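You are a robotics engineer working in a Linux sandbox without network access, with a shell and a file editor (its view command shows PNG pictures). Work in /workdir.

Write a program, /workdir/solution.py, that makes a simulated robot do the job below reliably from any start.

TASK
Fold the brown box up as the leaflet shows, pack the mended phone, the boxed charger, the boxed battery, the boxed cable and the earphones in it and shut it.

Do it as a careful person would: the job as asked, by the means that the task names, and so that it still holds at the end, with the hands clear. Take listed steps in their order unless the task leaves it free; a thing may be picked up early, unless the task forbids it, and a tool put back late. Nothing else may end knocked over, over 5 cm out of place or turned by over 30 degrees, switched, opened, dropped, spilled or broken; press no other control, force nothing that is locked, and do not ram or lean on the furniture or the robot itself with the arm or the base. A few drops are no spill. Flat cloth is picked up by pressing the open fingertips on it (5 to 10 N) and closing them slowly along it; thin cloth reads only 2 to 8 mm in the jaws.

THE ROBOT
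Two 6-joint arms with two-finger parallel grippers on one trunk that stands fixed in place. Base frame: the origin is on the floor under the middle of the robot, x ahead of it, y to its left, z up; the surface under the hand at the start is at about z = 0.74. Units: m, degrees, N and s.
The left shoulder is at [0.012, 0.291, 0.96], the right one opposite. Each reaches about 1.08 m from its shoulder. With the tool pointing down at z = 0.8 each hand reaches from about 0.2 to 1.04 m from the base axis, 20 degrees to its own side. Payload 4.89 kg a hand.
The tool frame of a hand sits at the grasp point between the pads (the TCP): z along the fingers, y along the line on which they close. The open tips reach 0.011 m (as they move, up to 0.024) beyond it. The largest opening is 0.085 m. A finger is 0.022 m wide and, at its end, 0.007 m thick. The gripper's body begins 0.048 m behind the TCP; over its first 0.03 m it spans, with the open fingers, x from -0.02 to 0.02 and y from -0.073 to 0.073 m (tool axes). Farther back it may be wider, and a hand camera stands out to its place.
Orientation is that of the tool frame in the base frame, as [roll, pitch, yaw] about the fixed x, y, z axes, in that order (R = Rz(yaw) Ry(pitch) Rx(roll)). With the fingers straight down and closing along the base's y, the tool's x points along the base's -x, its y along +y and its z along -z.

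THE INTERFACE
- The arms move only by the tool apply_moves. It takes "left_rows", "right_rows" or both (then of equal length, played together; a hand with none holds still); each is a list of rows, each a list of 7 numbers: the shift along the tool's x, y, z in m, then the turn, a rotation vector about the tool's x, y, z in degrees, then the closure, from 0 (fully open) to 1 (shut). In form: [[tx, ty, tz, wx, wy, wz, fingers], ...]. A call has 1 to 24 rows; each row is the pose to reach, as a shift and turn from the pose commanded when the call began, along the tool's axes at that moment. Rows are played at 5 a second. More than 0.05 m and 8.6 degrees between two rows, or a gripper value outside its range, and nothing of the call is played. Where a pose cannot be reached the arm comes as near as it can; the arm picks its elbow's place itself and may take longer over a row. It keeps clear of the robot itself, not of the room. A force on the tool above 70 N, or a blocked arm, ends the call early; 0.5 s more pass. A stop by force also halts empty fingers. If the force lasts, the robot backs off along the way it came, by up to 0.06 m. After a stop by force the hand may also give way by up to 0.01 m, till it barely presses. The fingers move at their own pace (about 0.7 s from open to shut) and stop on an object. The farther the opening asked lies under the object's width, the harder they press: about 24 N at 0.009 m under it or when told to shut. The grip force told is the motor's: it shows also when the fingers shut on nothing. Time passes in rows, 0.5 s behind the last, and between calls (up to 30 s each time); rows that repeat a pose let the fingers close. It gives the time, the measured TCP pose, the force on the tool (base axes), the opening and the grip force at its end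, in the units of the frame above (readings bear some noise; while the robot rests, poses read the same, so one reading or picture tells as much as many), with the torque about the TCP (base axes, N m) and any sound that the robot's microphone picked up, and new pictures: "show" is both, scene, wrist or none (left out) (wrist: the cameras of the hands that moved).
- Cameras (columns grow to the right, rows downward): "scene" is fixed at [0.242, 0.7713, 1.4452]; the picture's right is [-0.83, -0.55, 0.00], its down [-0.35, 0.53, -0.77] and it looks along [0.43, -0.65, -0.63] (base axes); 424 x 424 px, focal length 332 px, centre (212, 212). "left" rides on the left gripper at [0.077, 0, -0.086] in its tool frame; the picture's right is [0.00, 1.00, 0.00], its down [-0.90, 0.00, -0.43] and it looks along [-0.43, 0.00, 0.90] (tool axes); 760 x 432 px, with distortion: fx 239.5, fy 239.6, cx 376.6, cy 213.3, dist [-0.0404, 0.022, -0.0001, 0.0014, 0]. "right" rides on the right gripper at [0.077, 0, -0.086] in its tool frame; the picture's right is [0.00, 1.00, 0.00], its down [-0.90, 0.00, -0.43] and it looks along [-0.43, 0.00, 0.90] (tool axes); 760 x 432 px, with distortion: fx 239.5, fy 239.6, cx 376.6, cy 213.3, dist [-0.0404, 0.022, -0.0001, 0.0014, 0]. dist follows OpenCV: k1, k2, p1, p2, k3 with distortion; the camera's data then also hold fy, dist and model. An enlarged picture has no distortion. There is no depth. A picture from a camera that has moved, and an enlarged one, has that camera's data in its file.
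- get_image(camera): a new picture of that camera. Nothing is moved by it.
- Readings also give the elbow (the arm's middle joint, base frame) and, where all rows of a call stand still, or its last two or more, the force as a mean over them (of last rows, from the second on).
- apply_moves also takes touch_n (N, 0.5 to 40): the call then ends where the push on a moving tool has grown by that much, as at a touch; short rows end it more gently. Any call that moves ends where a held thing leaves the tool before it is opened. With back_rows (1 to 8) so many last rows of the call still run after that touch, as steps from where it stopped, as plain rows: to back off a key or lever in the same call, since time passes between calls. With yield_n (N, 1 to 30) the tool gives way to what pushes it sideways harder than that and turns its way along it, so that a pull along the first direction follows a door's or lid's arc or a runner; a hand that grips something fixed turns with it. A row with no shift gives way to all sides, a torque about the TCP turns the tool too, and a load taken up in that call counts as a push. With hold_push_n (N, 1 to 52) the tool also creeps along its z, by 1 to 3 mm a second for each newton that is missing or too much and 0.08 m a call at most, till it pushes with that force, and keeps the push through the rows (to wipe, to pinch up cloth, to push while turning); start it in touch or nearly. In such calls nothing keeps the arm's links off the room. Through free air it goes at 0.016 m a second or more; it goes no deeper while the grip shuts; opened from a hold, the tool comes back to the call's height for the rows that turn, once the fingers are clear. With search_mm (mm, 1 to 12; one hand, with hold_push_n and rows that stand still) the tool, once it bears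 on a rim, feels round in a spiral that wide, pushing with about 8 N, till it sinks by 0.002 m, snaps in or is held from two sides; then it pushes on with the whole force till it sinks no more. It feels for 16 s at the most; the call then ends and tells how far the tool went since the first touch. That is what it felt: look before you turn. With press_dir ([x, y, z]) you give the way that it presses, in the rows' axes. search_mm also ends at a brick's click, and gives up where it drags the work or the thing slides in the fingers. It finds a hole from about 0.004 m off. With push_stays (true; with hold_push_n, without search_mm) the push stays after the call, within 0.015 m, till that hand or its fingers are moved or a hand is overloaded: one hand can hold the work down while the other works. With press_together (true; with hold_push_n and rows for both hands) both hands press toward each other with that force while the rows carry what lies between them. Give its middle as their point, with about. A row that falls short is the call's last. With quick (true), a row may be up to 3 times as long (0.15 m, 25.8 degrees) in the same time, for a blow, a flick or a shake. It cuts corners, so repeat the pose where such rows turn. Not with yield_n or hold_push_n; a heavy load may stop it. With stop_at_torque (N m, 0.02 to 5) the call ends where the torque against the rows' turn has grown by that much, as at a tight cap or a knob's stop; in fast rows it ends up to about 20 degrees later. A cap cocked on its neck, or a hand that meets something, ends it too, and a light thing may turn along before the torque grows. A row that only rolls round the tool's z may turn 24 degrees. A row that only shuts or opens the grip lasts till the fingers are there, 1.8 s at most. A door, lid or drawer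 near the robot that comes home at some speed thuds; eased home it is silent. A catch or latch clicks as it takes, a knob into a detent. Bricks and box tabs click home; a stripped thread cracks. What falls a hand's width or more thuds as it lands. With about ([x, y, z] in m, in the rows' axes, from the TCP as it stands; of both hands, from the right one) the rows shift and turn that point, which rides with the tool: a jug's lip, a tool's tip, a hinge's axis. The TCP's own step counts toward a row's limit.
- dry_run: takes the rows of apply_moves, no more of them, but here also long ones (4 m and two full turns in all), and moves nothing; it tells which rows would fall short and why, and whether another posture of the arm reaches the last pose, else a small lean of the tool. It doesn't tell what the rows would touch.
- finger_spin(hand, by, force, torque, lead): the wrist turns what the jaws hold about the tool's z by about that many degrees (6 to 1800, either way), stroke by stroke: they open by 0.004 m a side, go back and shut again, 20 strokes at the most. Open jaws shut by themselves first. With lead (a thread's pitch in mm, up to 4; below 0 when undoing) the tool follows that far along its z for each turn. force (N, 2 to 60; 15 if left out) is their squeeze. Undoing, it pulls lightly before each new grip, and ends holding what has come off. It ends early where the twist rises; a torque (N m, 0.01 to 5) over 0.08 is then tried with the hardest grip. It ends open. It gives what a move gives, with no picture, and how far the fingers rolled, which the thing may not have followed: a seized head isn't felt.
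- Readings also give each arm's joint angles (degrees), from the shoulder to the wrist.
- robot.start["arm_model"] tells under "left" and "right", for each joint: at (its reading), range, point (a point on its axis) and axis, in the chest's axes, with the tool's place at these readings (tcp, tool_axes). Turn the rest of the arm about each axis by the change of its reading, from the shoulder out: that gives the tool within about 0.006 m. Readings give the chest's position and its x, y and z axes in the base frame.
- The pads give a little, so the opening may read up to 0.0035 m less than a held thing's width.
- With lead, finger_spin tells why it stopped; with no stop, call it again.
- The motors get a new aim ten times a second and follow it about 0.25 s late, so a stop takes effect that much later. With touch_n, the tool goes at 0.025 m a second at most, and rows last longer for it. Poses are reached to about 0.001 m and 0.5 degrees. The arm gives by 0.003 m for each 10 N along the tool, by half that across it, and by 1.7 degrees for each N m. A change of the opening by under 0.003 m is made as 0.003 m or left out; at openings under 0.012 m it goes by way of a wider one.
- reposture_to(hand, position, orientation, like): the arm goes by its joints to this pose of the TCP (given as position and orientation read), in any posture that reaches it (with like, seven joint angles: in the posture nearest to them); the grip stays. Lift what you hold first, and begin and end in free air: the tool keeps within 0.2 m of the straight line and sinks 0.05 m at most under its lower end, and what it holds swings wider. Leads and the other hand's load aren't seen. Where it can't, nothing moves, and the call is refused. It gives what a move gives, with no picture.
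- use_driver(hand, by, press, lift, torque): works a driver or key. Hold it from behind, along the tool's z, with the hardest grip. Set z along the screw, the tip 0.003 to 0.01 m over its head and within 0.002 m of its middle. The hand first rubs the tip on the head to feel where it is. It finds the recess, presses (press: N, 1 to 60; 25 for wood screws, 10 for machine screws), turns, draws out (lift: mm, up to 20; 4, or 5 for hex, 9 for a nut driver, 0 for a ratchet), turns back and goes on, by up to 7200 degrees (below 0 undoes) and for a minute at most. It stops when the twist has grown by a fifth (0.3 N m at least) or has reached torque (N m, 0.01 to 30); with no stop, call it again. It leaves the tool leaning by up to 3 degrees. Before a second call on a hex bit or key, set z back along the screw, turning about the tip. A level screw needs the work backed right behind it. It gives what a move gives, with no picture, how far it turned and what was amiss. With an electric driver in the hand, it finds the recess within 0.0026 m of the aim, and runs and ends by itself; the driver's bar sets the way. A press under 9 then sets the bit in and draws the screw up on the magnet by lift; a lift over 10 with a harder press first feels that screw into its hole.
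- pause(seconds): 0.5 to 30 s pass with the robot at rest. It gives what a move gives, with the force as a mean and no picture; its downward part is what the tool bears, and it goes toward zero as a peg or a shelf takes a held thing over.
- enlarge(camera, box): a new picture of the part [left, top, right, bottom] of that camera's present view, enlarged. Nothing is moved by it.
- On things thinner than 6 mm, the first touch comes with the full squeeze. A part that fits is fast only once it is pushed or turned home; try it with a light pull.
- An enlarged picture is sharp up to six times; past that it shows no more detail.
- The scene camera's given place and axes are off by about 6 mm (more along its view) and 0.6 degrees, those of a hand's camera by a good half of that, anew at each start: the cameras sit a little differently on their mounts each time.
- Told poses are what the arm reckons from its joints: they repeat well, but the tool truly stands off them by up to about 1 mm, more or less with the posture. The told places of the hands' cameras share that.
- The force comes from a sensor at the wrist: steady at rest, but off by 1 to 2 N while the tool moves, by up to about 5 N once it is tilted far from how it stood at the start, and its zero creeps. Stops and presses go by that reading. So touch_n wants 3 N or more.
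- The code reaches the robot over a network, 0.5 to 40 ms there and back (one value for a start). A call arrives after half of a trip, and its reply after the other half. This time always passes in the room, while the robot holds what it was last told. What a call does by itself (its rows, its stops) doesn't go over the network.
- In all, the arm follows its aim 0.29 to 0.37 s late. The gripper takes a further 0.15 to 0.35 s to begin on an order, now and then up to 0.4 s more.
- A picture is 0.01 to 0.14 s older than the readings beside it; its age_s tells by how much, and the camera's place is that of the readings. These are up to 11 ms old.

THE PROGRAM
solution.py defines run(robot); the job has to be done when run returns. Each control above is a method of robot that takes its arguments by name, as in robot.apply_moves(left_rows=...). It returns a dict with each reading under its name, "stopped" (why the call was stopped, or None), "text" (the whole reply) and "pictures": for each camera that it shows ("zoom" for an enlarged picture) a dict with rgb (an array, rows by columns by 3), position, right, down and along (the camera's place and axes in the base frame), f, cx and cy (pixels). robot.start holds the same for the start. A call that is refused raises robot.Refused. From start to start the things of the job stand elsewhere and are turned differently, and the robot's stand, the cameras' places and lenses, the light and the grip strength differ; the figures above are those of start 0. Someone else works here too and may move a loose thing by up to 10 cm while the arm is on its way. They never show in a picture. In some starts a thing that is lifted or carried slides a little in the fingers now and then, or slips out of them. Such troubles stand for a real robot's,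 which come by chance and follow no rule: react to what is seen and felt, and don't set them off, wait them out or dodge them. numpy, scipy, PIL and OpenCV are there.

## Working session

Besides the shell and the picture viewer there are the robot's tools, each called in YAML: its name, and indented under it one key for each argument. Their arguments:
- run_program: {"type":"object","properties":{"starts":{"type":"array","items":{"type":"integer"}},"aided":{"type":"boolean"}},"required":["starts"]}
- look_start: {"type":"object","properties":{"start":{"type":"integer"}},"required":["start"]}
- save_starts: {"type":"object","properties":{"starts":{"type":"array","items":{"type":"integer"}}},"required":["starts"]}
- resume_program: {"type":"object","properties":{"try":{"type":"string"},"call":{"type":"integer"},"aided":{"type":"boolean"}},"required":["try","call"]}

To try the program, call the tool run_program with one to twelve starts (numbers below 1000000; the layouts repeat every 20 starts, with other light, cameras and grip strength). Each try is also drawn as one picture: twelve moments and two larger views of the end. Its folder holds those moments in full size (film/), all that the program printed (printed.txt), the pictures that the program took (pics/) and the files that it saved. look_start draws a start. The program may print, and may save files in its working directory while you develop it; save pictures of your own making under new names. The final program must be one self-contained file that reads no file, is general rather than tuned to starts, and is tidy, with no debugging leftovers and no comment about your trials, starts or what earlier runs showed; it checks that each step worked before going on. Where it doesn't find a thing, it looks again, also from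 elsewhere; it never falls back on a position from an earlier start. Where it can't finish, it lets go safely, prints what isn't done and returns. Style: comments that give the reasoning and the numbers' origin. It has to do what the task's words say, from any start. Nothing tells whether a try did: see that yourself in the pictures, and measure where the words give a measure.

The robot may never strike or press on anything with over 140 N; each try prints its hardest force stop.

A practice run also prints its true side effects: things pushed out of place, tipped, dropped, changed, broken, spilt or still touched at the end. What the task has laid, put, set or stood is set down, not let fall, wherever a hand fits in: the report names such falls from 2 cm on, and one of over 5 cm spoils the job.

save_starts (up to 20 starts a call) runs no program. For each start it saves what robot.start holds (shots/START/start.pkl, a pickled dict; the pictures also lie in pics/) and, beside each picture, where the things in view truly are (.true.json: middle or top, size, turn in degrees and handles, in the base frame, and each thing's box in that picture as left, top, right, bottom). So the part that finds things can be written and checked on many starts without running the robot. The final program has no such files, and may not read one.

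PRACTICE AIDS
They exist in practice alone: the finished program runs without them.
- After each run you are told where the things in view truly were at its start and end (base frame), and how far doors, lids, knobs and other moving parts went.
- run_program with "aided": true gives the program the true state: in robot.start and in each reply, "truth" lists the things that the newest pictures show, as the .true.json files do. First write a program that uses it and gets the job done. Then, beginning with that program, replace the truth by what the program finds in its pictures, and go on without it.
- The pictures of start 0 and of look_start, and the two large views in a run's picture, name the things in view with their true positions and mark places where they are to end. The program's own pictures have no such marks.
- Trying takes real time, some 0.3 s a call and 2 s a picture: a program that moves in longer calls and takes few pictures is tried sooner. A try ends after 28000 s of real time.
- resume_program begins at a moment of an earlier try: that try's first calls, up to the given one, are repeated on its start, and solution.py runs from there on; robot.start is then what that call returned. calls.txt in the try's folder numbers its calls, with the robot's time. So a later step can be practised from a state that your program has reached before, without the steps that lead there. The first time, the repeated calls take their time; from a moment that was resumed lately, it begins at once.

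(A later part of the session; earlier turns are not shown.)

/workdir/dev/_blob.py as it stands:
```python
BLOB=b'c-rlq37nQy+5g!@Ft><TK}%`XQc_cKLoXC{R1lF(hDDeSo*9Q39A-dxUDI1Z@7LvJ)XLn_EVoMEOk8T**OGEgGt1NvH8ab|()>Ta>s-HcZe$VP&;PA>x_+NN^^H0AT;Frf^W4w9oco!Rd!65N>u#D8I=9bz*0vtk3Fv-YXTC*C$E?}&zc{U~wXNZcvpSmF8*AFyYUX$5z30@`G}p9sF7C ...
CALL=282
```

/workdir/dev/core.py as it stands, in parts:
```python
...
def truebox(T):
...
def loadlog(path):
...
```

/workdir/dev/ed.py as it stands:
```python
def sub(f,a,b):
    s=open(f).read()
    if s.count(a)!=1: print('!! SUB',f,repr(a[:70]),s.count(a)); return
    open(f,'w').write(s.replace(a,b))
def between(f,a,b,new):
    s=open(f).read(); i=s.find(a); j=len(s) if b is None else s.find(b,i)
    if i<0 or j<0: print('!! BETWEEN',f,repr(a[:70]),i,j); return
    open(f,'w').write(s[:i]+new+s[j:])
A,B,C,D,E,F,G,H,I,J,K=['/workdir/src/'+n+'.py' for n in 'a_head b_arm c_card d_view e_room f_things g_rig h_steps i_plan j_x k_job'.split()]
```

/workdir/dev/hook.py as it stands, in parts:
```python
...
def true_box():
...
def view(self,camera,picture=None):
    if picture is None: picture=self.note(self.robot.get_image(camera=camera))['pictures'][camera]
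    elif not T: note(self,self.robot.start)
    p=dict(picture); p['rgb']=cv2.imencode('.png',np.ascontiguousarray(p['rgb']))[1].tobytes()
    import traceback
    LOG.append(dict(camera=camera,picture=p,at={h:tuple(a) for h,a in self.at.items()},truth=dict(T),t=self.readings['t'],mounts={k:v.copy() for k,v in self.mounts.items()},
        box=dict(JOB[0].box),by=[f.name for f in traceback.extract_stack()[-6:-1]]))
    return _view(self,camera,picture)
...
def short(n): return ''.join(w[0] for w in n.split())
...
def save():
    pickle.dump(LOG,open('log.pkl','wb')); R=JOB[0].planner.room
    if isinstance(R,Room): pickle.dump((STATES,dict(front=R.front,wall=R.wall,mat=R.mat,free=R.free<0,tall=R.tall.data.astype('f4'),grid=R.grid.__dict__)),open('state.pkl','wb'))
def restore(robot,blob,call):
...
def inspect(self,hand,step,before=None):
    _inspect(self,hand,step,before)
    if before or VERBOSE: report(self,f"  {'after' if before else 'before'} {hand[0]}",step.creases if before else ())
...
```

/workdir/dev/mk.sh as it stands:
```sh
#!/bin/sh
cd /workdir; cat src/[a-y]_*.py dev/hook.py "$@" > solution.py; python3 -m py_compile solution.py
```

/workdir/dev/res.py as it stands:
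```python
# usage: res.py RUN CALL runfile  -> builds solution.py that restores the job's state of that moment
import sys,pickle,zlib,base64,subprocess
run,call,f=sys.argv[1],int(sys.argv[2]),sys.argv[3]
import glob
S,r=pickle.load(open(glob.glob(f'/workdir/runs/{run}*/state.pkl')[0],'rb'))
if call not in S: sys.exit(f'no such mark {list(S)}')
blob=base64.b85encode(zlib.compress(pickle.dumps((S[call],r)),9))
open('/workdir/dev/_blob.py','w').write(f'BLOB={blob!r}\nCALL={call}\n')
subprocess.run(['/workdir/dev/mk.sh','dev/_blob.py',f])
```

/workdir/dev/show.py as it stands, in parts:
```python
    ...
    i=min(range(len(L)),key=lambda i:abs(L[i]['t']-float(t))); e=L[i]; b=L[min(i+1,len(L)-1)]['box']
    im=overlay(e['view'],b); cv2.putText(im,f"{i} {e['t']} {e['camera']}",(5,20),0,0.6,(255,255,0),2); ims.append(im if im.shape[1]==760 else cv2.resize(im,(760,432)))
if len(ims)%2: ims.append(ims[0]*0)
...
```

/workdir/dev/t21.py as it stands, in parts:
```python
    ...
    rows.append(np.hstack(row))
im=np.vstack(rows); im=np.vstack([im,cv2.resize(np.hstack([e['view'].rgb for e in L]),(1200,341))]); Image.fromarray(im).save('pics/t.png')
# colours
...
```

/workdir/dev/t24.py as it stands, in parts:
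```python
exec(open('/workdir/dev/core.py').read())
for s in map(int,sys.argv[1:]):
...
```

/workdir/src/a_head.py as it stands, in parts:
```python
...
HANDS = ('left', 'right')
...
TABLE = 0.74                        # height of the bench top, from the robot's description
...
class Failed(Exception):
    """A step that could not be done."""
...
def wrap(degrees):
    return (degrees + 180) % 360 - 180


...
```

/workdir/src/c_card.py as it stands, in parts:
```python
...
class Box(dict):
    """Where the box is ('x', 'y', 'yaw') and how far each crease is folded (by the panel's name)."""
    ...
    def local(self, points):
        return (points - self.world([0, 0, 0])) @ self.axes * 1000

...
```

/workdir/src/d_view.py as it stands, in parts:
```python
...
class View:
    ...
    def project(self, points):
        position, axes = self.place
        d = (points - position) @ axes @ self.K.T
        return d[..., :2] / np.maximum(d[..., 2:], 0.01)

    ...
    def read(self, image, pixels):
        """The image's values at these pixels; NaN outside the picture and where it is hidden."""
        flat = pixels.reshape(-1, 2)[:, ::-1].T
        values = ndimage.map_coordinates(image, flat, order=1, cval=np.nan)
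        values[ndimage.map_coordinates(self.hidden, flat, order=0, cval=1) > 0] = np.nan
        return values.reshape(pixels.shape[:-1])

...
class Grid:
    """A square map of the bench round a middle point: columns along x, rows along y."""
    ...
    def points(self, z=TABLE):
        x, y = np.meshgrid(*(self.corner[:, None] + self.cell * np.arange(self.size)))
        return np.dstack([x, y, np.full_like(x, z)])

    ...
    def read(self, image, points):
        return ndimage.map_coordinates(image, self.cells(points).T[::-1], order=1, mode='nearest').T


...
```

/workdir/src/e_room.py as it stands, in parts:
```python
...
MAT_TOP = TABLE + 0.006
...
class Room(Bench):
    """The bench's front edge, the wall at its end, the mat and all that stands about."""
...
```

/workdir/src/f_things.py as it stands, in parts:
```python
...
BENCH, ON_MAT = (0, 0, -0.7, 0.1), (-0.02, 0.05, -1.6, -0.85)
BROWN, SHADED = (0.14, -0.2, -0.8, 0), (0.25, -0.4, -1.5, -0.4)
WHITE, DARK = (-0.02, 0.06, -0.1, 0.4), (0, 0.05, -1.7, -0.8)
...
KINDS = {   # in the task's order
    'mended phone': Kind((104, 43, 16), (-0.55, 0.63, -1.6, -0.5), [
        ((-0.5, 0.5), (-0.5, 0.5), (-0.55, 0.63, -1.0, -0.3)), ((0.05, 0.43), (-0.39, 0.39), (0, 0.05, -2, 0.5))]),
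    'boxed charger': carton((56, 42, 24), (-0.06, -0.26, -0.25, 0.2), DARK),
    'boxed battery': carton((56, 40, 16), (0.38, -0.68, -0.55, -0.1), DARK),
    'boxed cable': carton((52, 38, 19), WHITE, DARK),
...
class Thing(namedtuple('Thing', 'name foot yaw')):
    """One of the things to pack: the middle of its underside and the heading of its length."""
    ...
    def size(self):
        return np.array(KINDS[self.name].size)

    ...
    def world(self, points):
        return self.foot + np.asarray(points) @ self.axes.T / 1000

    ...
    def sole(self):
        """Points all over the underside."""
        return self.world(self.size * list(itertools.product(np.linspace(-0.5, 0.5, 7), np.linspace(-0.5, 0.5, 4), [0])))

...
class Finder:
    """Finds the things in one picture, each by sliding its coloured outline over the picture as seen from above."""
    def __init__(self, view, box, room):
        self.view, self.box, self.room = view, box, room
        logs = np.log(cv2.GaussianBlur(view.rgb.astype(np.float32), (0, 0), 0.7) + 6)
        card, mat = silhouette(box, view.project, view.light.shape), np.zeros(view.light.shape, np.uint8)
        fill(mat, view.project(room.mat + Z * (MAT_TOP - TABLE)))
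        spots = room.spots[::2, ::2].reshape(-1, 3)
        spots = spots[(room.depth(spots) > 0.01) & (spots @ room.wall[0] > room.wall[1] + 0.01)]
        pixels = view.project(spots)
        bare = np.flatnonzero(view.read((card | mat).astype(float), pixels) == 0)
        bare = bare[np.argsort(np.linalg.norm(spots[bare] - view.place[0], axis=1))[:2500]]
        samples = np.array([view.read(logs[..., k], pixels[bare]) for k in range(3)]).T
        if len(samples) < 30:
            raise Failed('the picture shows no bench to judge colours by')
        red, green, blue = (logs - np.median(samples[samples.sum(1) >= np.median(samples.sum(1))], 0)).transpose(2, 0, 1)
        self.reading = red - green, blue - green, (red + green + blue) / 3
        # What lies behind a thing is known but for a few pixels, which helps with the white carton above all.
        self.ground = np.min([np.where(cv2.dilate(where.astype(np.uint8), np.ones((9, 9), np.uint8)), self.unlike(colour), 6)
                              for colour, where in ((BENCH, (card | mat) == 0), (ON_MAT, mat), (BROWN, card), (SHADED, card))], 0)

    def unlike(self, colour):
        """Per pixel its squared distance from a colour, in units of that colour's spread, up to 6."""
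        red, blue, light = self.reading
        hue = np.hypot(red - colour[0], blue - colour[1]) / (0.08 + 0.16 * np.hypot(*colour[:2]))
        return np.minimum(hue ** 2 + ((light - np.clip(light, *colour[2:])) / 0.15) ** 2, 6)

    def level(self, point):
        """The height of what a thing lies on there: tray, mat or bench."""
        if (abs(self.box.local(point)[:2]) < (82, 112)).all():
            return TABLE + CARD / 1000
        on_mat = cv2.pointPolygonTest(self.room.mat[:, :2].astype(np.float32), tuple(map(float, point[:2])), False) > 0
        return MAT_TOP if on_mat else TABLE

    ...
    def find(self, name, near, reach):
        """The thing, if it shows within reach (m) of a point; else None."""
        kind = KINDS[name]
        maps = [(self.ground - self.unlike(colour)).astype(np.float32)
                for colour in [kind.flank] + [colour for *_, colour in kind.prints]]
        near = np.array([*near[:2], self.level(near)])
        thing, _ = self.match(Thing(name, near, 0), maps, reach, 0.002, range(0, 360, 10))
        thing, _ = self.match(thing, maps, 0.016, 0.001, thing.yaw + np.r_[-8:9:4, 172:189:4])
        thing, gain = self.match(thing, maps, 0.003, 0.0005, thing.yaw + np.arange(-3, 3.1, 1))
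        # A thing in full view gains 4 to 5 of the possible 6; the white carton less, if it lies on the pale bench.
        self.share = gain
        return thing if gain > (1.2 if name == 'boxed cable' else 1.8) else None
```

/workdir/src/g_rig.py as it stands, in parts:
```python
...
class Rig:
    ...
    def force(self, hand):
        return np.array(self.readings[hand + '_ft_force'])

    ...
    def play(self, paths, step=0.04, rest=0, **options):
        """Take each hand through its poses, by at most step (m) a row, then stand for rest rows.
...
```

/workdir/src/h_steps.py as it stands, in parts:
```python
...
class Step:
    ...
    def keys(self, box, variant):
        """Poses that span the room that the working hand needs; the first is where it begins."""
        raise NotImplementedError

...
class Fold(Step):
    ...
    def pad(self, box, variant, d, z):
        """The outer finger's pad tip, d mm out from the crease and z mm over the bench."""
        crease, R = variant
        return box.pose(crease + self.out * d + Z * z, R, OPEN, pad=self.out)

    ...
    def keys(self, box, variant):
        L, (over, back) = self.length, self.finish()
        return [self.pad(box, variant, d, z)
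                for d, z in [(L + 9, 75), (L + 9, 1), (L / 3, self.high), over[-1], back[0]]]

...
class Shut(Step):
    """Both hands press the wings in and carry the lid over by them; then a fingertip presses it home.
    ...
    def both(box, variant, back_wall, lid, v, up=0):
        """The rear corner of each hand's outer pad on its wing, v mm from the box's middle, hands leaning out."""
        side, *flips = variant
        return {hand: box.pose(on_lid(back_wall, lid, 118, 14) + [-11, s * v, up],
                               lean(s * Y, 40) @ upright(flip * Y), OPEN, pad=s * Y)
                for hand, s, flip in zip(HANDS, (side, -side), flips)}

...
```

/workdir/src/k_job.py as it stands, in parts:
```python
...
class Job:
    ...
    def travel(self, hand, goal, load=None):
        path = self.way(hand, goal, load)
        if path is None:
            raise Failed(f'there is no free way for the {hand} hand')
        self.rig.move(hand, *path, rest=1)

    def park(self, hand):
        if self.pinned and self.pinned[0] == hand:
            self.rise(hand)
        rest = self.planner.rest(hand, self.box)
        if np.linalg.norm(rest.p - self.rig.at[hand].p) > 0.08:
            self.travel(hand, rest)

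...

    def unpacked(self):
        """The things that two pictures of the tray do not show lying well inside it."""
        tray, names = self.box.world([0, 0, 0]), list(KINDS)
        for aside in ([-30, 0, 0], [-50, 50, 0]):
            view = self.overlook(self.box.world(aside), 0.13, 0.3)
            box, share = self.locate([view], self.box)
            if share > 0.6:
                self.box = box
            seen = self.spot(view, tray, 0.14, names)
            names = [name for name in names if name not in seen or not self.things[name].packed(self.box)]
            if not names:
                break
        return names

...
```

```bash
cd /workdir && cat > dev/sheet.py <<'EOF'
exec(open('/workdir/dev/core.py').read())
import glob
L,arms=loadlog(glob.glob(f'runs/{sys.argv[1]}*')[0])
if len(sys.argv)==2:
    print(' | '.join(f"{i} {e['t']:.0f} {e['camera'][0]} {e['by'][-1]}" for i,e in enumerate(L))); sys.exit()
ims=[]
for i in map(int,sys.argv[2:]):
    e=L[i]; im=e['view'].rgb.copy(); cv2.putText(im,f"{i} {e['t']} {e['camera']}",(5,20),0,0.6,(255,255,0),2); ims.append(im if im.shape[1]==760 else np.pad(im,((0,8),(0,336),(0,0))))
if len(ims)%2: ims.append(ims[0]*0)
Image.fromarray(np.vstack([np.hstack(ims[i:i+2]) for i in range(0,len(ims),2)])).save('pics/t.png')
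EOF
python3 dev/sheet.py 064
```

```text
0 742 r look | 1 746 r pick | 2 760 r place | 3 760 s place | 4 770 r bring | 5 774 r pick | 6 787 r look | 7 792 r pick | 8 806 r place | 9 806 s place | 10 815 r bring | 11 823 l look | 12 833 r pick | 13 846 r place | 14 846 s place | 15 856 r bring | 16 866 l pick | 17 875 r look | 18 879 r look | 19 885 r pick | 20 899 r place | 21 899 s place | 22 901 r place | 23 901 s place | 24 910 r bring | 25 921 l pick | 26 934 l place | 27 934 s place | 28 936 l place | 29 936 s place | 30 946 l bring | 31 948 l look | 32 950 l look | 33 953 l pick | 34 961 r look | 35 966 r look | 36 973 l look | 37 981 r look | 38 984 r look | 39 988 r look | 40 992 r look | 41 996 r look
```

```bash
cd /workdir && python3 dev/sheet.py 064 10 16 20 24 31 34
```

```text
(no output)
```

View /workdir/pics/t.png

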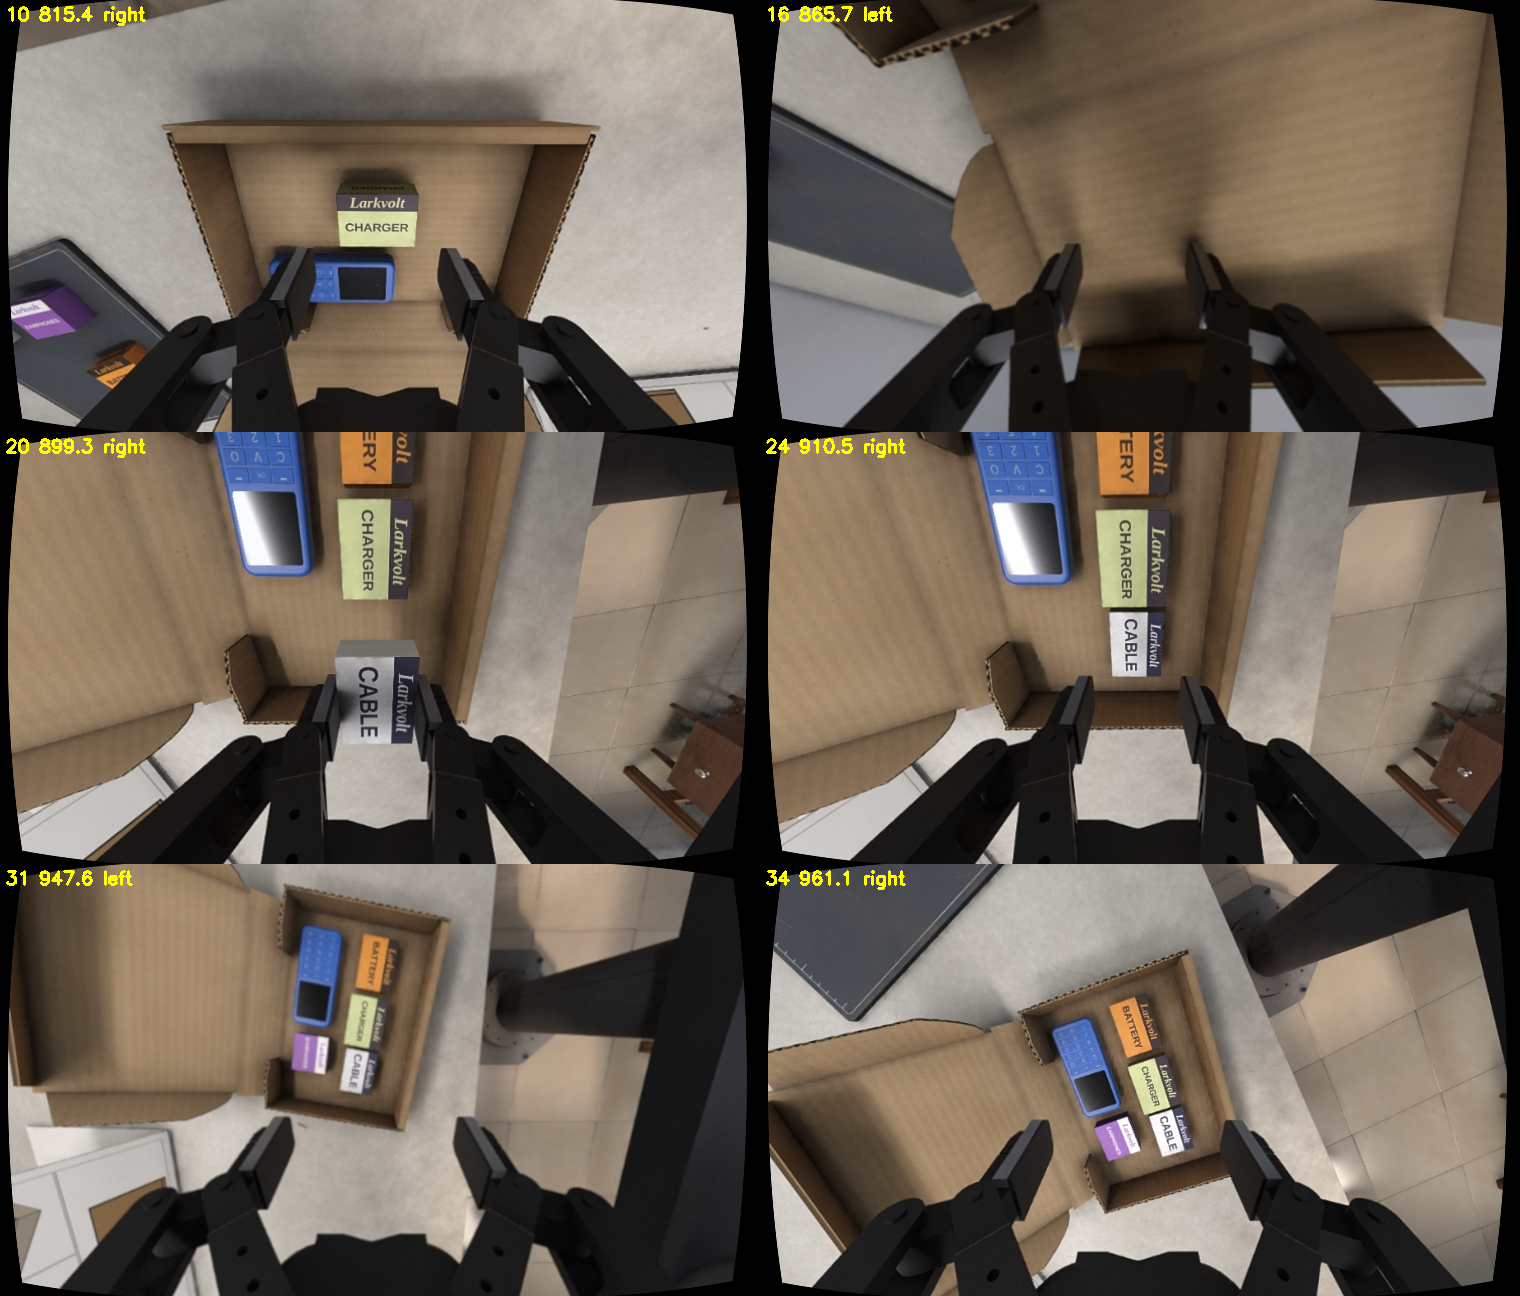

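```bash
cd /workdir && cat > dev/t26.py <<'EOF'
exec(open('/workdir/dev/core.py').read())
def roomfrom(run):
    S,r=pickle.load(open(glob.glob(f'runs/{run}*/state.pkl')[0],'rb'))
    R=Room.__new__(Room); R.front,R.wall,R.mat=r['front'],r['wall'],r['mat']; R.tall=cKDTree(r['tall']); R.grid=Grid([0,0],1,1); R.grid.__dict__.update(r['grid']); R.spots=R.grid.points()
    c=r['free']; R.free=(ndimage.distance_transform_edt(~c)-ndimage.distance_transform_edt(c))*R.grid.cell
    return R
if __name__=='__main__':
  L,arms=loadlog(glob.glob(f'runs/{sys.argv[1]}*')[0]); room=roomfrom(sys.argv[1])
  for i in map(int,sys.argv[2:]):
    e=L[i]; v=e['view']; F=Finder(v,e['box'],room); out=[]
    def med(p):
        px=v.project(p); r=np.array([v.read(x,px) for x in F.reading])
        return '   -   ' if np.isnan(r).all() else ','.join(f'{x:.2f}' for x in np.nanmedian(r,1))
    g=np.array([[u,w,3] for u in range(-60,70,5) for w in range(-100,101,5)])
    out.append('floor '+med(e['box'].world(g)))
    for n in KINDS:
        t=e['truth'].get(n)
        if t and t['stamp']==i:
            th=Thing(n,np.array([*t['centre'][:2],F.level(np.array(t['centre']))]),t['yaw'])
            out.append(n.split()[-1][:3]+('T ' if th.foot[2]<MAT_TOP-.001 else 'M ')+med(th.world(th.size*np.array([[x,y,1] for x in np.linspace(-.4,-.05,6) for y in (-.42,-.36,-.3)]))))
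    print(i,e['camera'][0],' | '.join(out))
EOF
python3 dev/t26.py 064 0 1 4 5 10 11 12 15 19 24 30 31 34 36
```

```text
0 r floor 0.14,-0.20,-0.24 | phoM -0.38,0.55,-0.47 | chaM -0.06,-0.27,-0.01 | batM 0.36,-0.56,-0.23 | cabM -0.03,0.06,0.01 | earM 0.35,0.60,-0.39
1 r floor 0.22,-0.31,-1.31 | phoM -0.35,0.54,-0.69 | chaM -0.08,-0.27,-0.35 | batM    -    | cabM -0.02,0.05,-0.01 | earM 0.36,0.59,-0.31
4 r floor 0.12,-0.18,-0.45 | phoT -0.33,0.52,-0.46 | chaM    -    | batM    -    | cabM    -    | earM    -   
5 r floor    -    | phoT    -    | chaM -0.06,-0.25,0.03 | batM 0.35,-0.55,-0.19 | cabM -0.04,0.06,-0.09 | earM 0.34,0.58,-0.27
10 r floor 0.14,-0.20,-0.46 | phoT -0.42,0.57,-0.56 | chaT -0.05,-0.24,0.05 | batM    -    | cabM    -    | earM 0.38,0.63,-0.37
11 l floor 0.14,-0.20,-0.50 | phoT -0.38,0.54,-0.54 | chaT -0.05,-0.25,0.04 | batM    -    | cabM    -    | earM    -   
12 r floor    -    | phoT    -    | chaT    -    | batM 0.39,-0.72,-0.29 | cabM    -    | earM 0.40,0.66,-0.44
15 r floor 0.14,-0.21,-0.45 | phoT -0.47,0.59,-0.47 | chaT -0.05,-0.26,0.18 | batT 0.41,-0.75,-0.33 | earM    -   
19 r floor    -    | phoT    -    | cabM -0.02,0.04,0.11 | earM 0.37,0.59,-0.34
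24 r floor 0.14,-0.21,-0.58 | phoT -0.36,0.52,-0.55 | chaT -0.05,-0.27,-0.04 | batT    -    | cabT -0.00,0.03,0.13 | earM    -   
30 l floor 0.09,-0.15,-0.63 | phoT -0.45,0.59,-0.47 | chaT -0.07,-0.25,0.03 | batT 0.37,-0.67,-0.33 | cabT -0.03,0.06,0.15 | earT 0.31,0.55,-0.20
31 l floor 0.15,-0.21,-0.67 | phoT -0.38,0.53,-0.51 | chaT -0.06,-0.26,0.04 | batT 0.37,-0.66,-0.34 | cabT -0.02,0.03,0.18 | earT 0.28,0.47,-0.21
34 r floor 0.14,-0.18,-0.60 | phoT -0.28,0.47,-0.41 | chaT -0.06,-0.24,0.06 | batT 0.36,-0.56,-0.28 | cabT -0.03,0.05,0.26 | earT 0.29,0.51,-0.14
36 l floor 0.16,-0.20,-0.66 | phoT -0.39,0.55,-0.52 | chaT -0.06,-0.26,-0.01 | batT 0.39,-0.69,-0.40 | cabT -0.01,0.04,0.23 | earT 0.29,0.49,-0.18
```

```bash
cd /workdir && cat > /tmp/e.py <<'EOF'
exec(open('dev/ed.py').read())
sub(F,"(0.14, -0.2, -0.8, 0), (0.25, -0.4, -1.5, -0.4)","(0.14, -0.2, -0.9, -0.1), (0.21, -0.3, -1.7, -0.7)")
sub(F,"self.unlike(colour), 6)\n","self.unlike(colour, 0.75), 6)\n")
sub(F,"def unlike(self, colour):","def unlike(self, colour, spread=1.0):")
sub(F,"/ (0.08 + 0.16 * np.hypot(*colour[:2]))","/ (0.08 + 0.16 * np.hypot(*colour[:2])) / spread")
sub(F,"""        self.share = gain
""","""        self.share = gain
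        self.best = thing
""")
EOF
python3 /tmp/e.py; cat > dev/t27.py <<'EOF'
exec(open('/workdir/dev/t26.py').read().split("if __name__")[0])
for run in sys.argv[1:]:
  L,arms=loadlog(glob.glob(f'runs/{run}*')[0]); room=roomfrom(run)
  for i,e in enumerate(L):
    if e['camera']=='scene' or not any(k in e['by'] for k in ('bring','unpacked','search','pick')) or 'place' in e['by']: continue
    v=e['view']; out=[]
    try: F=Finder(v,e['box'],room)
    except Failed as x: print(i,x); continue
    eye,ax=v.place; c=eye+ax[:,2]*(TABLE-eye[2])/ax[2,2]
    for n in KINDS:
        F.find(n,c,0.24); th=F.best; t=e['truth'].get(n); fresh=t and t['stamp']==i
        d=np.linalg.norm(th.foot[:2]-t['centre'][:2])*1000 if t else 999
        if fresh:
            top=Thing(n,np.array([*t['centre'][:2],MAT_TOP]),t['yaw']); vis=np.isfinite(v.read(v.light,v.project(top.sole()+Z*top.size[2]/1000))).mean()
        out.append(f"{'T' if d<8 else 'F'}{F.share:4.1f}"+(f" {d:.0f}/{wrap(th.yaw-t['yaw']):.0f}" if d<8 else '')+(f" v{vis:.1f}" if fresh and (vis<1 or d>=8) and vis>0 else ''))
    print(run,f'{i:3d}',e['camera'][0],' '.join(f'{o:19s}' for o in out),flush=True)
EOF
python3 dev/t27.py 064
```

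```text
064   0 r T 4.6 1/0 v1.0      T 4.7 1/1           T 4.3 0/1           T 3.8 2/0           T 5.3 2/0          
064   1 r T 4.9 1/1 v0.9      T 4.1 2/1 v1.0      F 0.6               T 2.9 4/-1          T 4.3 4/0 v0.4     
064   4 r T 4.7 0/0           F 0.7               F 0.6               F 0.7               F-0.0              
064   5 r F 1.4               T 4.6 0/1           T 3.8 1/1           T 3.8 2/-1          T 4.7 1/0          
064   6 r F 1.5 v0.4          T 4.7 1/0           T 4.2 1/1           T 4.5 2/0           T 5.1 2/0          
064   7 r F 1.0               T 4.7 1/0           T 3.9 0/1           T 3.9 2/0           T 4.7 2/0          
064  10 r T 2.4 1/1 v0.4      T 3.4 0/0 v0.8      F 0.7 v0.3          F 1.4               F 0.0 v0.2         
064  11 l T 4.2 2/0           T 4.0 1/-1          F 0.9               F 1.8               T 2.6 3/6 v0.0     
064  12 r F 1.0               F 0.6               T 4.5 2/1 v0.8      F 0.8               T 5.2 2/0 v0.9     
064  15 r T 4.6 1/0 v1.0      T 4.4 1/0           T 3.6 1/-1          F 1.3               F 0.8              
064  16 l F 0.9               F 0.6               F 0.7               F 1.0               F 0.0              
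064  17 r T 4.0 1/-2          T 3.7 2/0           T 2.9 2/1           F 1.3               F 0.4              
064  18 r F 1.2 v1.0          F 0.8 v1.0          F 0.7 v1.0          T 4.1 2/0           T 5.3 2/0          
064  19 r F 1.1               F 0.6               F 0.5               T 3.7 2/-1          T 4.1 1/1          
064  24 r T 3.2 1/0 v0.7      T 3.9 1/0           T 1.9 2/-1 v0.5     T 4.2 0/-1          F 1.1              
064  25 l F 1.3               F 0.5               F 0.5               F 0.6               T 4.8 0/0          
064  30 l T 3.6 1/0 v0.9      T 4.8 1/0           T 3.5 2/1 v0.9      T 4.0 0/0 v0.8      T 4.9 1/0          
064  31 l T 4.2 2/0           T 4.2 1/-1          T 3.6 2/-1          T 4.9 1/-1          T 4.5 2/-2         
064  32 l T 4.4 2/0           T 4.0 1/-1          T 3.4 3/-1          T 5.0 2/-1          T 4.6 2/-2         
064  33 l T 2.7 2/-1 v0.5     F 3.0 v1.0          T 3.5 1/-1          T 3.6 2/-1          T 1.8 1/-2 v0.2    
064  34 r T 3.9 1/0           T 4.1 3/-1          T 3.3 1/-1          T 4.2 1/-1          T 4.5 1/0          
064  35 r F 1.2 v1.0          F 0.8 v1.0          F 0.7 v1.0          F 1.1 v1.0          F 0.0 v1.0         
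064  36 l T 3.9 2/0           T 4.0 1/-1          T 3.7 2/-1          T 4.8 1/-1          T 4.9 1/-2         
064  37 r T 4.3 1/0           T 3.5 4/-1          T 3.4 2/-1          T 3.9 2/0           T 4.4 2/0          
064  38 r T 2.8 3/0           F 0.7 v0.3          F 0.8 v0.3          F 1.1               T 3.8 3/8          
064  39 r F 1.2 v0.4          F 1.1 v1.0          F 0.7 v1.0          F 1.1 v1.0          F 0.0 v0.4         
064  40 r T 3.9 4/0           F 1.4               F 0.8 v0.0          F 2.0 v0.1          T 3.9 2/-1 v0.9    
064  41 r F 1.2 v0.6          F 0.7               F 0.7               F 1.1               F 0.0              
```

```bash
cd /workdir && cat dev/x4.py; cat runs/062*/printed.txt | head -40
```

```text
def run(robot):
    job=restore(robot,BLOB,CALL); rig=job.rig; step=Shut(); box=job.box
    plan=job.planner.plan(step,box); variant=plan.variant; print(plan,box.world([0,0,0]),box['yaw'],box['back wall'],box['lid'])
    K=['back wall','lid','left wing','right wing','flap']
    def s(tag):
        rig.view('scene'); rig.view('left'); tb=true_box()
        print(tag,[((rig.force(h)@box.axes).round(1).tolist()) for h in HANDS],' '.join(f'{short(k)}={tb[k]:.1f}' for k in K),'box',box.local(tb.world([0,0,0]))[:2].round(1),f"{tb['yaw']-box['yaw']:.1f}")
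    def go(keys, st, **options):
        poses = [step.both(box, variant, *key) for key in keys]
        rig.play({hand: [pair[hand] for pair in poses] for hand in HANDS}, st, **options); s(str(np.round(keys[-1])))
    try:
        for hand, pose in step.keys(box, variant)[0].items(): job.travel(hand, pose)
        first = box['back wall'], box['lid']
        go([(*first, 145, 30)], 0.04)
        go([(*first, 145)], 0.005, touch_n=5)
        go([(*first, 104)], 0.005, rest=1)
        for a in (60,90): go([(angle, 0, 104) for angle in np.linspace(a-22, a, 4)[1:]], 0.01)
        for a in (20,40): go([(90, angle, 104) for angle in np.linspace(a-20, a, 5)[1:]], 0.01)
    finally: save()
Plan(score=np.float64(0.013859076659669303), hand=None, variant=(1, 1, 1), pin=None) [0.54641442 0.05125705 0.74      ] -10.732443507612496 38.4551687811401 0.0
[ 38.   0. 145.  30.] [[0.2, 0.4, -1.1], [-0.7, -0.0, 0.8]] bw=38.2 l=0.1 lw=59.4 rw=57.4 f=101.5 box [0.2 1.7] 0.4
[ 38.   0. 145.] [[0.4, -0.1, -0.9], [-0.5, -0.3, 1.1]] bw=38.2 l=0.1 lw=59.4 rw=57.4 f=101.5 box [0.2 1.7] 0.4
[ 38.   0. 104.] [[0.0, 5.3, -1.4], [-0.0, -5.7, 1.2]] bw=36.3 l=-0.1 lw=96.1 rw=92.2 f=101.5 box [-0.6  1. ] -0.1
[ 60.   0. 104.] [[0.7, 5.5, -1.7], [-0.3, -5.0, 0.4]] bw=41.7 l=-0.1 lw=98.8 rw=92.4 f=101.5 box [-27.5   2. ] -0.1
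[ 90.   0. 104.] [[0.6, 4.9, -1.3], [-0.5, -5.4, 0.8]] bw=42.8 l=-0.1 lw=99.3 rw=93.0 f=101.5 box [-100.5    1.7] -0.2
[ 90.  20. 104.] [[0.8, 4.8, -1.4], [-0.2, -5.0, 0.5]] bw=47.4 l=0.9 lw=99.1 rw=92.9 f=101.5 box [-137.1    1.6] -0.1
[ 90.  40. 104.] [[0.9, 5.1, -0.3], [-0.7, -4.8, 0.3]] bw=42.8 l=1.0 lw=99.2 rw=93.0 f=101.5 box [-191.1    1.5] -0.1
```

```bash
cd /workdir && cat > dev/x4.py <<'EOF'
def run(robot):
    job=restore(robot,BLOB,CALL); rig=job.rig; step=Shut(); box=job.box
    for h in HANDS: job.park(h)
    plan=job.planner.plan(step,box); variant=plan.variant; print(plan,box.world([0,0,0]),box['yaw'],box['back wall'],box['lid'])
    K=['back wall','lid','left wing','right wing','flap']
    def s(tag):
        rig.view('scene'); rig.view('left'); tb=true_box()
        print(tag,(sum(rig.force(h)@box.axes for h in HANDS)-F0).round(1),(rig.force('left')@box.axes)[1].round(1),' '.join(f'{short(k)}={tb[k]:.1f}' for k in K),'box',box.local(tb.world([0,0,0]))[:2].round(1),f"{tb['yaw']-box['yaw']:.1f}")
        if abs(box.local(tb.world([0,0,0]))[0])>40: raise Failed('slid')
    def go(keys, st, **options):
        poses = [step.both(box, variant, *key) for key in keys]
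        rig.play({hand: [pair[hand] for pair in poses] for hand in HANDS}, st, **options); s(str(np.round(keys[-1])))
    try:
        for hand, pose in step.keys(box, variant)[0].items(): job.travel(hand, pose)
        first = box['back wall'], box['lid']; F0=0
        go([(*first, 145, 30)], 0.04)
        go([(*first, 145)], 0.005, touch_n=5); F0=sum(rig.force(h)@box.axes for h in HANDS)
        go([(*first, 104)], 0.005, rest=1)
        path=[first,(50,0),(62,0),(65,10),(68,18),(75,27),(83,32),(90,36),(90,50),(90,62),(90,70)]
        for a,b in zip(path,path[1:]): go([(*q, 104) for q in np.linspace(a, b, 4)[1:]], 0.01,rest=2)
        go([(90, 70, 125)], 0.005, rest=1)
        go([(90, 70, 150, 60)], 0.04)
    except Failed as e: print(e)
    finally: save()
EOF
python3 dev/res.py 064 399 dev/x4.py; grep -n "^ *4[4-9][0-9]" runs/064*/calls.txt | head -3; head -5 runs/064*/calls.txt; wc -l runs/064*/calls.txt runs/061*/calls.txt
```

```text
1 3.3 s apply_moves
2 4.8 s pause
3 4.8 s get_image
4 5.9 s apply_moves
5 7.5 s pause
  421 runs/064_start0/calls.txt
  313 runs/061_start0/calls.txt
  734 total
```

resume_program:
  try: "064_start0"
  call: 399
  aided: true

```text
start 0: the program ran to its end; ended at 990 s after 48 calls; force stops 0; side effects: none; picture: runs/065_start0/film.png
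truly, at the start (base frame, m): brown box middle [0.643, 0.075, 0.741], turned -108.0 degrees; mended phone middle [0.765, -0.308, 0.754], turned 103.0 degrees; brown box inside top [0.645, 0.075, 0.743], turned -108.0 degrees; boxed charger middle [0.681, -0.349, 0.758], turned 96.0 degrees; boxed battery middle [0.662, -0.245, 0.754], turned 105.0 degrees; boxed cable middle [0.593, -0.365, 0.755], turned 102.0 degrees; earphones middle [0.574, -0.262, 0.755], turned 94.0 degrees; brown box front wall middle [0.544, 0.108, 0.741], turned to -0.0 degrees (shut 90.0, open 0.0); brown box wall top middle [0.52, 0.116, 0.741], turned to -0.0 degrees (shut 90.0, open 0.0); brown box inner wall middle [0.495, 0.124, 0.741], turned to -0.0 degrees (shut 90.0, open 0.0); brown box right front ear middle [0.5, -0.019, 0.741], turned to -0.0 degrees (shut 90.0, open 0.0); brown box left front ear middle [0.584, 0.236, 0.741], turned to -0.0 degrees (shut 90.0, open 0.0); brown box right side middle [0.601, -0.052, 0.741], turned to 0.0 degrees (shut 90.0, open 0.0); brown box left side middle [0.685, 0.203, 0.741], turned to 0.0 degrees (shut 90.0, open 0.0); brown box back wall middle [0.742, 0.043, 0.741], turned to -0.0 degrees (shut 90.0, open 0.0); brown box right back ear middle [0.7, -0.084, 0.741], turned to 0.0 degrees (shut 90.0, open 0.0)
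truly, at the end (base frame, m): brown box middle [0.543, 0.06, 0.741], turned -98.0 degrees; mended phone middle [0.583, 0.014, 0.751], turned 81.0 degrees; brown box inside top [0.545, 0.06, 0.743], turned -98.0 degrees; boxed charger middle [0.532, 0.06, 0.755], turned 75.0 degrees; boxed battery middle [0.517, -0.002, 0.751], turned 82.0 degrees; boxed cable middle [0.534, 0.12, 0.752], turned 82.0 degrees; earphones middle [0.587, 0.1, 0.752], turned 84.0 degrees; brown box left side middle [0.558, 0.171, 0.764], turned to 89.3 degrees (shut 90.0, open 0.0); brown box right side middle [0.528, -0.05, 0.764], turned to 89.6 degrees (shut 90.0, open 0.0); brown box right front ear middle [0.454, -0.012, 0.764], turned to 89.6 degrees (shut 90.0, open 0.0); brown box left front ear middle [0.476, 0.153, 0.764], turned to 89.6 degrees (shut 90.0, open 0.0); brown box wall top middle [0.465, 0.071, 0.787], turned to 88.4 degrees (shut 90.0, open 0.0); brown box left back ear middle [0.634, 0.135, 0.764], turned to 84.5 degrees (shut 90.0, open 0.0); brown box front wall middle [0.462, 0.071, 0.764], turned to 89.3 degrees (shut 90.0, open 0.0); brown box right back ear middle [0.611, -0.036, 0.764], turned to 85.9 degrees (shut 90.0, open 0.0); brown box left lid wing middle [0.731, 0.152, 0.827], turned to 59.4 degrees (shut 90.0, open 0.0)
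truly, parts that move: brown box front wall turns from 90 (shut) to 0 (open) degrees: -0 at the start, -0 to 89.3 on the way, 89.3 at the end; brown box wall top turns from 90 (shut) to 0 (open) degrees: -0 at the start, -0 to 88.4 on the way, 88.4 at the end; brown box inner wall turns from 90 (shut) to 0 (open) degrees: -0 at the start, -0 to 90.7 on the way, 90.7 at the end; brown box right front ear turns from 90 (shut) to 0 (open) degrees: -0 at the start, -0 to 89.6 on the way, 89.6 at the end; brown box left front ear turns from 90 (shut) to 0 (open) degrees: -0 at the start, -0 to 89.6 on the way, 89.6 at the end; brown box right side turns from 90 (shut) to 0 (open) degrees: 0 at the start, 0 to 89.6 on the way, 89.6 at the end; brown box left side turns from 90 (shut) to 0 (open) degrees: 0 at the start, 0 to 89.3 on the way, 89.3 at the end; brown box back wall turns from 90 (shut) to 0 (open) degrees: -0 at the start, -0 to 38.2 on the way, 36.6 at the end
Plan(score=np.float64(0.012089158111187409), hand=None, variant=(1, 1, 1), pin=None) [0.54668106 0.0500528  0.74      ] -11.38074340650319 38.4551687811401 0.0
[ 38.   0. 145.  30.] [-0.  -0.3  0. ] 0.2 bw=33.4 l=-0.8 lw=59.4 rw=56.6 f=101.5 box [-0.3  2.9] 1.0
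[ 38.   0. 145.] [-0.2  0.3 -0.7] 0.5 bw=33.4 l=-0.8 lw=59.4 rw=56.6 f=101.5 box [-0.3  2.9] 1.0
[ 38.   0. 104.] [ 0.4 -0.4  0.7] 0.9 bw=32.5 l=-1.0 lw=59.4 rw=63.9 f=101.5 box [-5.5  8.8] 3.7
[ 50.   0. 104.] [ 0.7 -0.1 -1. ] 0.5 bw=36.6 l=-0.9 lw=59.4 rw=57.4 f=101.5 box [-5.6  9.3] 3.6
[ 62.   0. 104.] [0.4 1.1 0. ] 1.0 bw=36.6 l=-0.9 lw=59.4 rw=57.4 f=101.5 box [-5.6  9.3] 3.6
[ 65.  10. 104.] [ 0.2  0.9 -0.1] 0.7 bw=36.6 l=-0.9 lw=59.4 rw=57.4 f=101.5 box [-5.6  9.3] 3.6
[ 68.  18. 104.] [ 0.3  0.2 -0.4] 0.3 bw=36.6 l=-0.9 lw=59.4 rw=57.4 f=101.5 box [-5.6  9.3] 3.6
[ 75.  27. 104.] [0.7 0.7 0.8] 0.8 bw=36.6 l=-0.9 lw=59.4 rw=57.4 f=101.5 box [-5.6  9.3] 3.6
[ 83.  32. 104.] [-0.2  0.9  0.1] 0.9 bw=36.6 l=-0.9 lw=59.4 rw=57.4 f=101.5 box [-5.6  9.4] 3.7
[ 90.  36. 104.] [ 0.7  0.2 -0.5] 0.5 bw=36.6 l=-0.9 lw=59.4 rw=57.4 f=101.5 box [-5.6  9.2] 3.6
[ 90.  50. 104.] [-0.  -0.3  0.6] 0.5 bw=36.6 l=-0.9 lw=59.4 rw=57.4 f=101.5 box [-5.6  9.2] 3.6
[ 90.  62. 104.] [-0.2  0.6 -0.3] 0.6 bw=36.6 l=-0.9 lw=59.4 rw=57.4 f=101.5 box [-5.6  9.2] 3.6
[ 90.  70. 104.] [-0.  -0.3  0.5] 0.6 bw=36.6 l=-0.9 lw=59.4 rw=57.4 f=101.5 box [-5.6  9.2] 3.6
[ 90  70 125] [-0.4  0.5 -0.1] 1.0 bw=36.6 l=-0.9 lw=59.4 rw=57.4 f=101.5 box [-5.6  9.2] 3.6
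[ 90  70 150  60] [ 0.1  0.9 -0.6] 0.6 bw=36.6 l=-0.9 lw=59.4 rw=57.4 f=101.5 box [-5.7  9.3] 3.7
```

```bash
cd /workdir && cat > dev/tr.py <<'EOF'
exec(open('/workdir/dev/core.py').read())
L=pickle.load(open(glob.glob(f'runs/{sys.argv[1]}*/log.pkl')[0],'rb')); last=None
for i,e in enumerate(L):
    T=e['truth']
    if 'brown box' not in T: continue
    T2={k:v for k,v in T.items() if 'pivot' not in v or v['stamp']==T['brown box']['stamp']}
    tb=truebox(T2); b=Box(e['box'])
    if len(sys.argv)>2 and e['t']<float(sys.argv[2]): continue
    s=f"err {tb.local(b.world([0,0,0]))[:2].round()} {wrap(b['yaw']-tb['yaw']):.1f} "+' '.join(f"{n.split()[-1][:3]}{tb.local(np.array(T[n]['centre'])).round().astype(int).tolist()}{wrap(T[n]['yaw']-tb['yaw']):.0f}" for n in KINDS if n in T and abs(tb.local(np.array(T[n]['centre']))[:2]).max()<120)
    if s!=last: print(i,e['t'],e['camera'][0],e['by'][-1],s)
    last=s
EOF
python3 dev/tr.py 064 | cut -c1-190; python3 dev/tr.py 065 | cut -c1-190 | head -20
```

```text
0 741.5 r look err [-0. -2.] -0.4 
2 760.3 r place err [-0. -2.] -0.4 pho[46, -39, 73]89
4 769.5 r bring err [-0. -2.] -0.4 pho[46, -39, 11]89
5 773.9 r pick err [-1. -2.] 0.3 pho[46, -39, 11]90
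8 805.8 r place err [-0. -2.] -0.3 pho[46, -39, 11]89 cha[-18, -2, 81]89
10 815.4 r bring err [-0. -2.] -0.3 pho[46, -39, 11]89 cha[-17, -2, 15]89
11 822.7 l look err [-0. -2.] -0.2 pho[46, -39, 11]89 cha[-17, -2, 15]89
12 832.8 r pick err [ 0. -1.] -0.3 pho[46, -39, 11]89 cha[-17, -2, 15]89
13 846.1 r place err [ 0. -2.] -0.3 pho[46, -39, 11]89 cha[-17, -2, 15]89 bat[-19, -66, 77]89
15 855.8 r bring err [ 0. -2.] -0.3 pho[46, -39, 11]89 cha[-17, -2, 15]89 bat[-18, -65, 11]89
16 865.7 l pick err [ 0. -2.] -0.3 pho[46, -39, 11]89 cha[-17, -2, 15]89 bat[-19, -65, 11]89
18 878.7 r look err [ 0. -1.] -0.3 pho[46, -39, 11]89 cha[-17, -2, 15]89 bat[-19, -65, 11]89
19 884.9 r pick err [ 0. -2.] -0.3 pho[46, -39, 11]89 cha[-17, -2, 15]89 bat[-19, -65, 11]89
20 899.3 r place err [ 0. -2.] -0.3 pho[46, -39, 11]89 cha[-17, -2, 15]89 bat[-18, -65, 11]89 cab[-17, 62, 78]89
22 900.8 r place err [-1. -6.] -0.5 pho[46, -39, 11]89 cha[-17, -2, 15]89 bat[-18, -65, 11]89 cab[-18, 58, 78]89
24 910.5 r bring err [-1. -6.] -0.5 pho[46, -39, 11]89 cha[-17, -2, 15]89 bat[-18, -65, 11]89 cab[-19, 58, 12]89
26 934.4 l place err [-1. -6.] -0.5 pho[46, -39, 11]89 cha[-17, -2, 15]89 bat[-18, -66, 11]89 cab[-19, 57, 12]89 ear[41, 44, 77]89
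28 935.9 l place err [2. 0.] 1.7 pho[46, -39, 11]89 cha[-17, -2, 15]89 bat[-18, -66, 11]89 cab[-19, 57, 12]89 ear[41, 46, 77]91
30 945.6 l bring err [2. 0.] 1.7 pho[46, -39, 11]89 cha[-17, -2, 15]89 bat[-18, -66, 11]89 cab[-19, 57, 12]89 ear[43, 45, 12]91
31 947.6 l look err [2. 0.] 1.6 pho[46, -39, 11]89 cha[-17, -2, 15]89 bat[-18, -65, 11]89 cab[-19, 58, 12]89 ear[42, 45, 12]91
32 949.8 l look err [ 0. -2.] -0.6 pho[46, -39, 11]89 cha[-17, -2, 15]89 bat[-18, -65, 11]89 cab[-19, 58, 12]89 ear[42, 45, 12]91
33 952.9 l pick err [ 0. -3.] -1.0 pho[46, -39, 11]89 cha[-17, -2, 15]89 bat[-18, -65, 11]89 cab[-19, 58, 12]89 ear[42, 45, 12]91
35 965.5 r look err [-1.  0.] 0.5 pho[46, -39, 11]89 cha[-17, -2, 15]89 bat[-19, -65, 11]89 cab[-19, 58, 12]89 ear[43, 46, 12]91
36 972.7 l look err [-1.  0.] 0.7 pho[46, -39, 11]89 cha[-17, -2, 15]89 bat[-18, -65, 11]89 cab[-19, 58, 12]89 ear[42, 46, 12]91
37 980.8 r look err [ 0. -1.] -0.4 pho[46, -39, 11]89 cha[-17, -2, 15]89 bat[-19, -65, 11]89 cab[-19, 58, 12]89 ear[43, 46, 12]91
38 984.1 r look err [ 0. -1.] 0.2 pho[46, -39, 11]90 cha[-17, -3, 15]90 bat[-18, -66, 11]90 cab[-19, 57, 12]90 ear[42, 46, 12]92
39 988.4 r look err [ 0. -1.] -0.5 pho[46, -39, 11]89 cha[-17, -2, 15]89 bat[-19, -65, 11]89 cab[-19, 58, 12]89 ear[43, 45, 12]91
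40 992.0 r look err [ 0. -1.] -0.4 pho[46, -39, 11]89 cha[-17, -2, 15]89 bat[-19, -65, 11]89 cab[-19, 58, 12]89 ear[43, 46, 12]91
41 996.4 r look err [ 1. -1.] 0.2 pho[47, -39, 11]90 cha[-16, -2, 15]90 bat[-17, -66, 11]90 cab[-19, 57, 12]90 ear[43, 46, 12]92
0 962.2 s s err [ 0. -3.] -1.0 pho[46, -40, 11]89 cha[-11, -2, 15]83 bat[-18, -65, 11]89 cab[-17, 58, 12]89 ear[39, 45, 12]91
4 967.0 s s err [ 5. -9.] -3.7 pho[46, -40, 11]89 cha[-11, -1, 15]83 bat[-18, -65, 11]90 cab[-17, 58, 12]89 ear[38, 45, 12]92
6 969.3 s s err [  5. -10.] -3.6 pho[46, -40, 11]89 cha[-11, -2, 15]83 bat[-17, -65, 11]90 cab[-17, 58, 12]90 ear[38, 45, 12]92
16 980.1 s s err [  5. -10.] -3.7 pho[46, -41, 11]89 cha[-11, -2, 15]83 bat[-17, -65, 11]90 cab[-17, 58, 12]90 ear[38, 45, 12]92
18 981.8 s s err [  5. -10.] -3.6 pho[46, -40, 11]89 cha[-11, -2, 15]83 bat[-17, -65, 11]90 cab[-17, 58, 12]90 ear[38, 45, 12]92
28 990.4 s s err [  5. -10.] -3.7 pho[46, -40, 11]89 cha[-11, -2, 15]83 bat[-17, -65, 11]90 cab[-17, 58, 12]90 ear[38, 45, 12]92
```

```bash
cd /workdir && python3 - <<'EOF'
exec(open('dev/ed.py').read())
sub('dev/x4.py',"    for h in HANDS: job.park(h)\n","    job.inspect('left',step,box); box=job.box\n    for h in HANDS: job.park(h)\n")
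EOF
python3 dev/res.py 064 399 dev/x4.py
```

```text
(no output)
```

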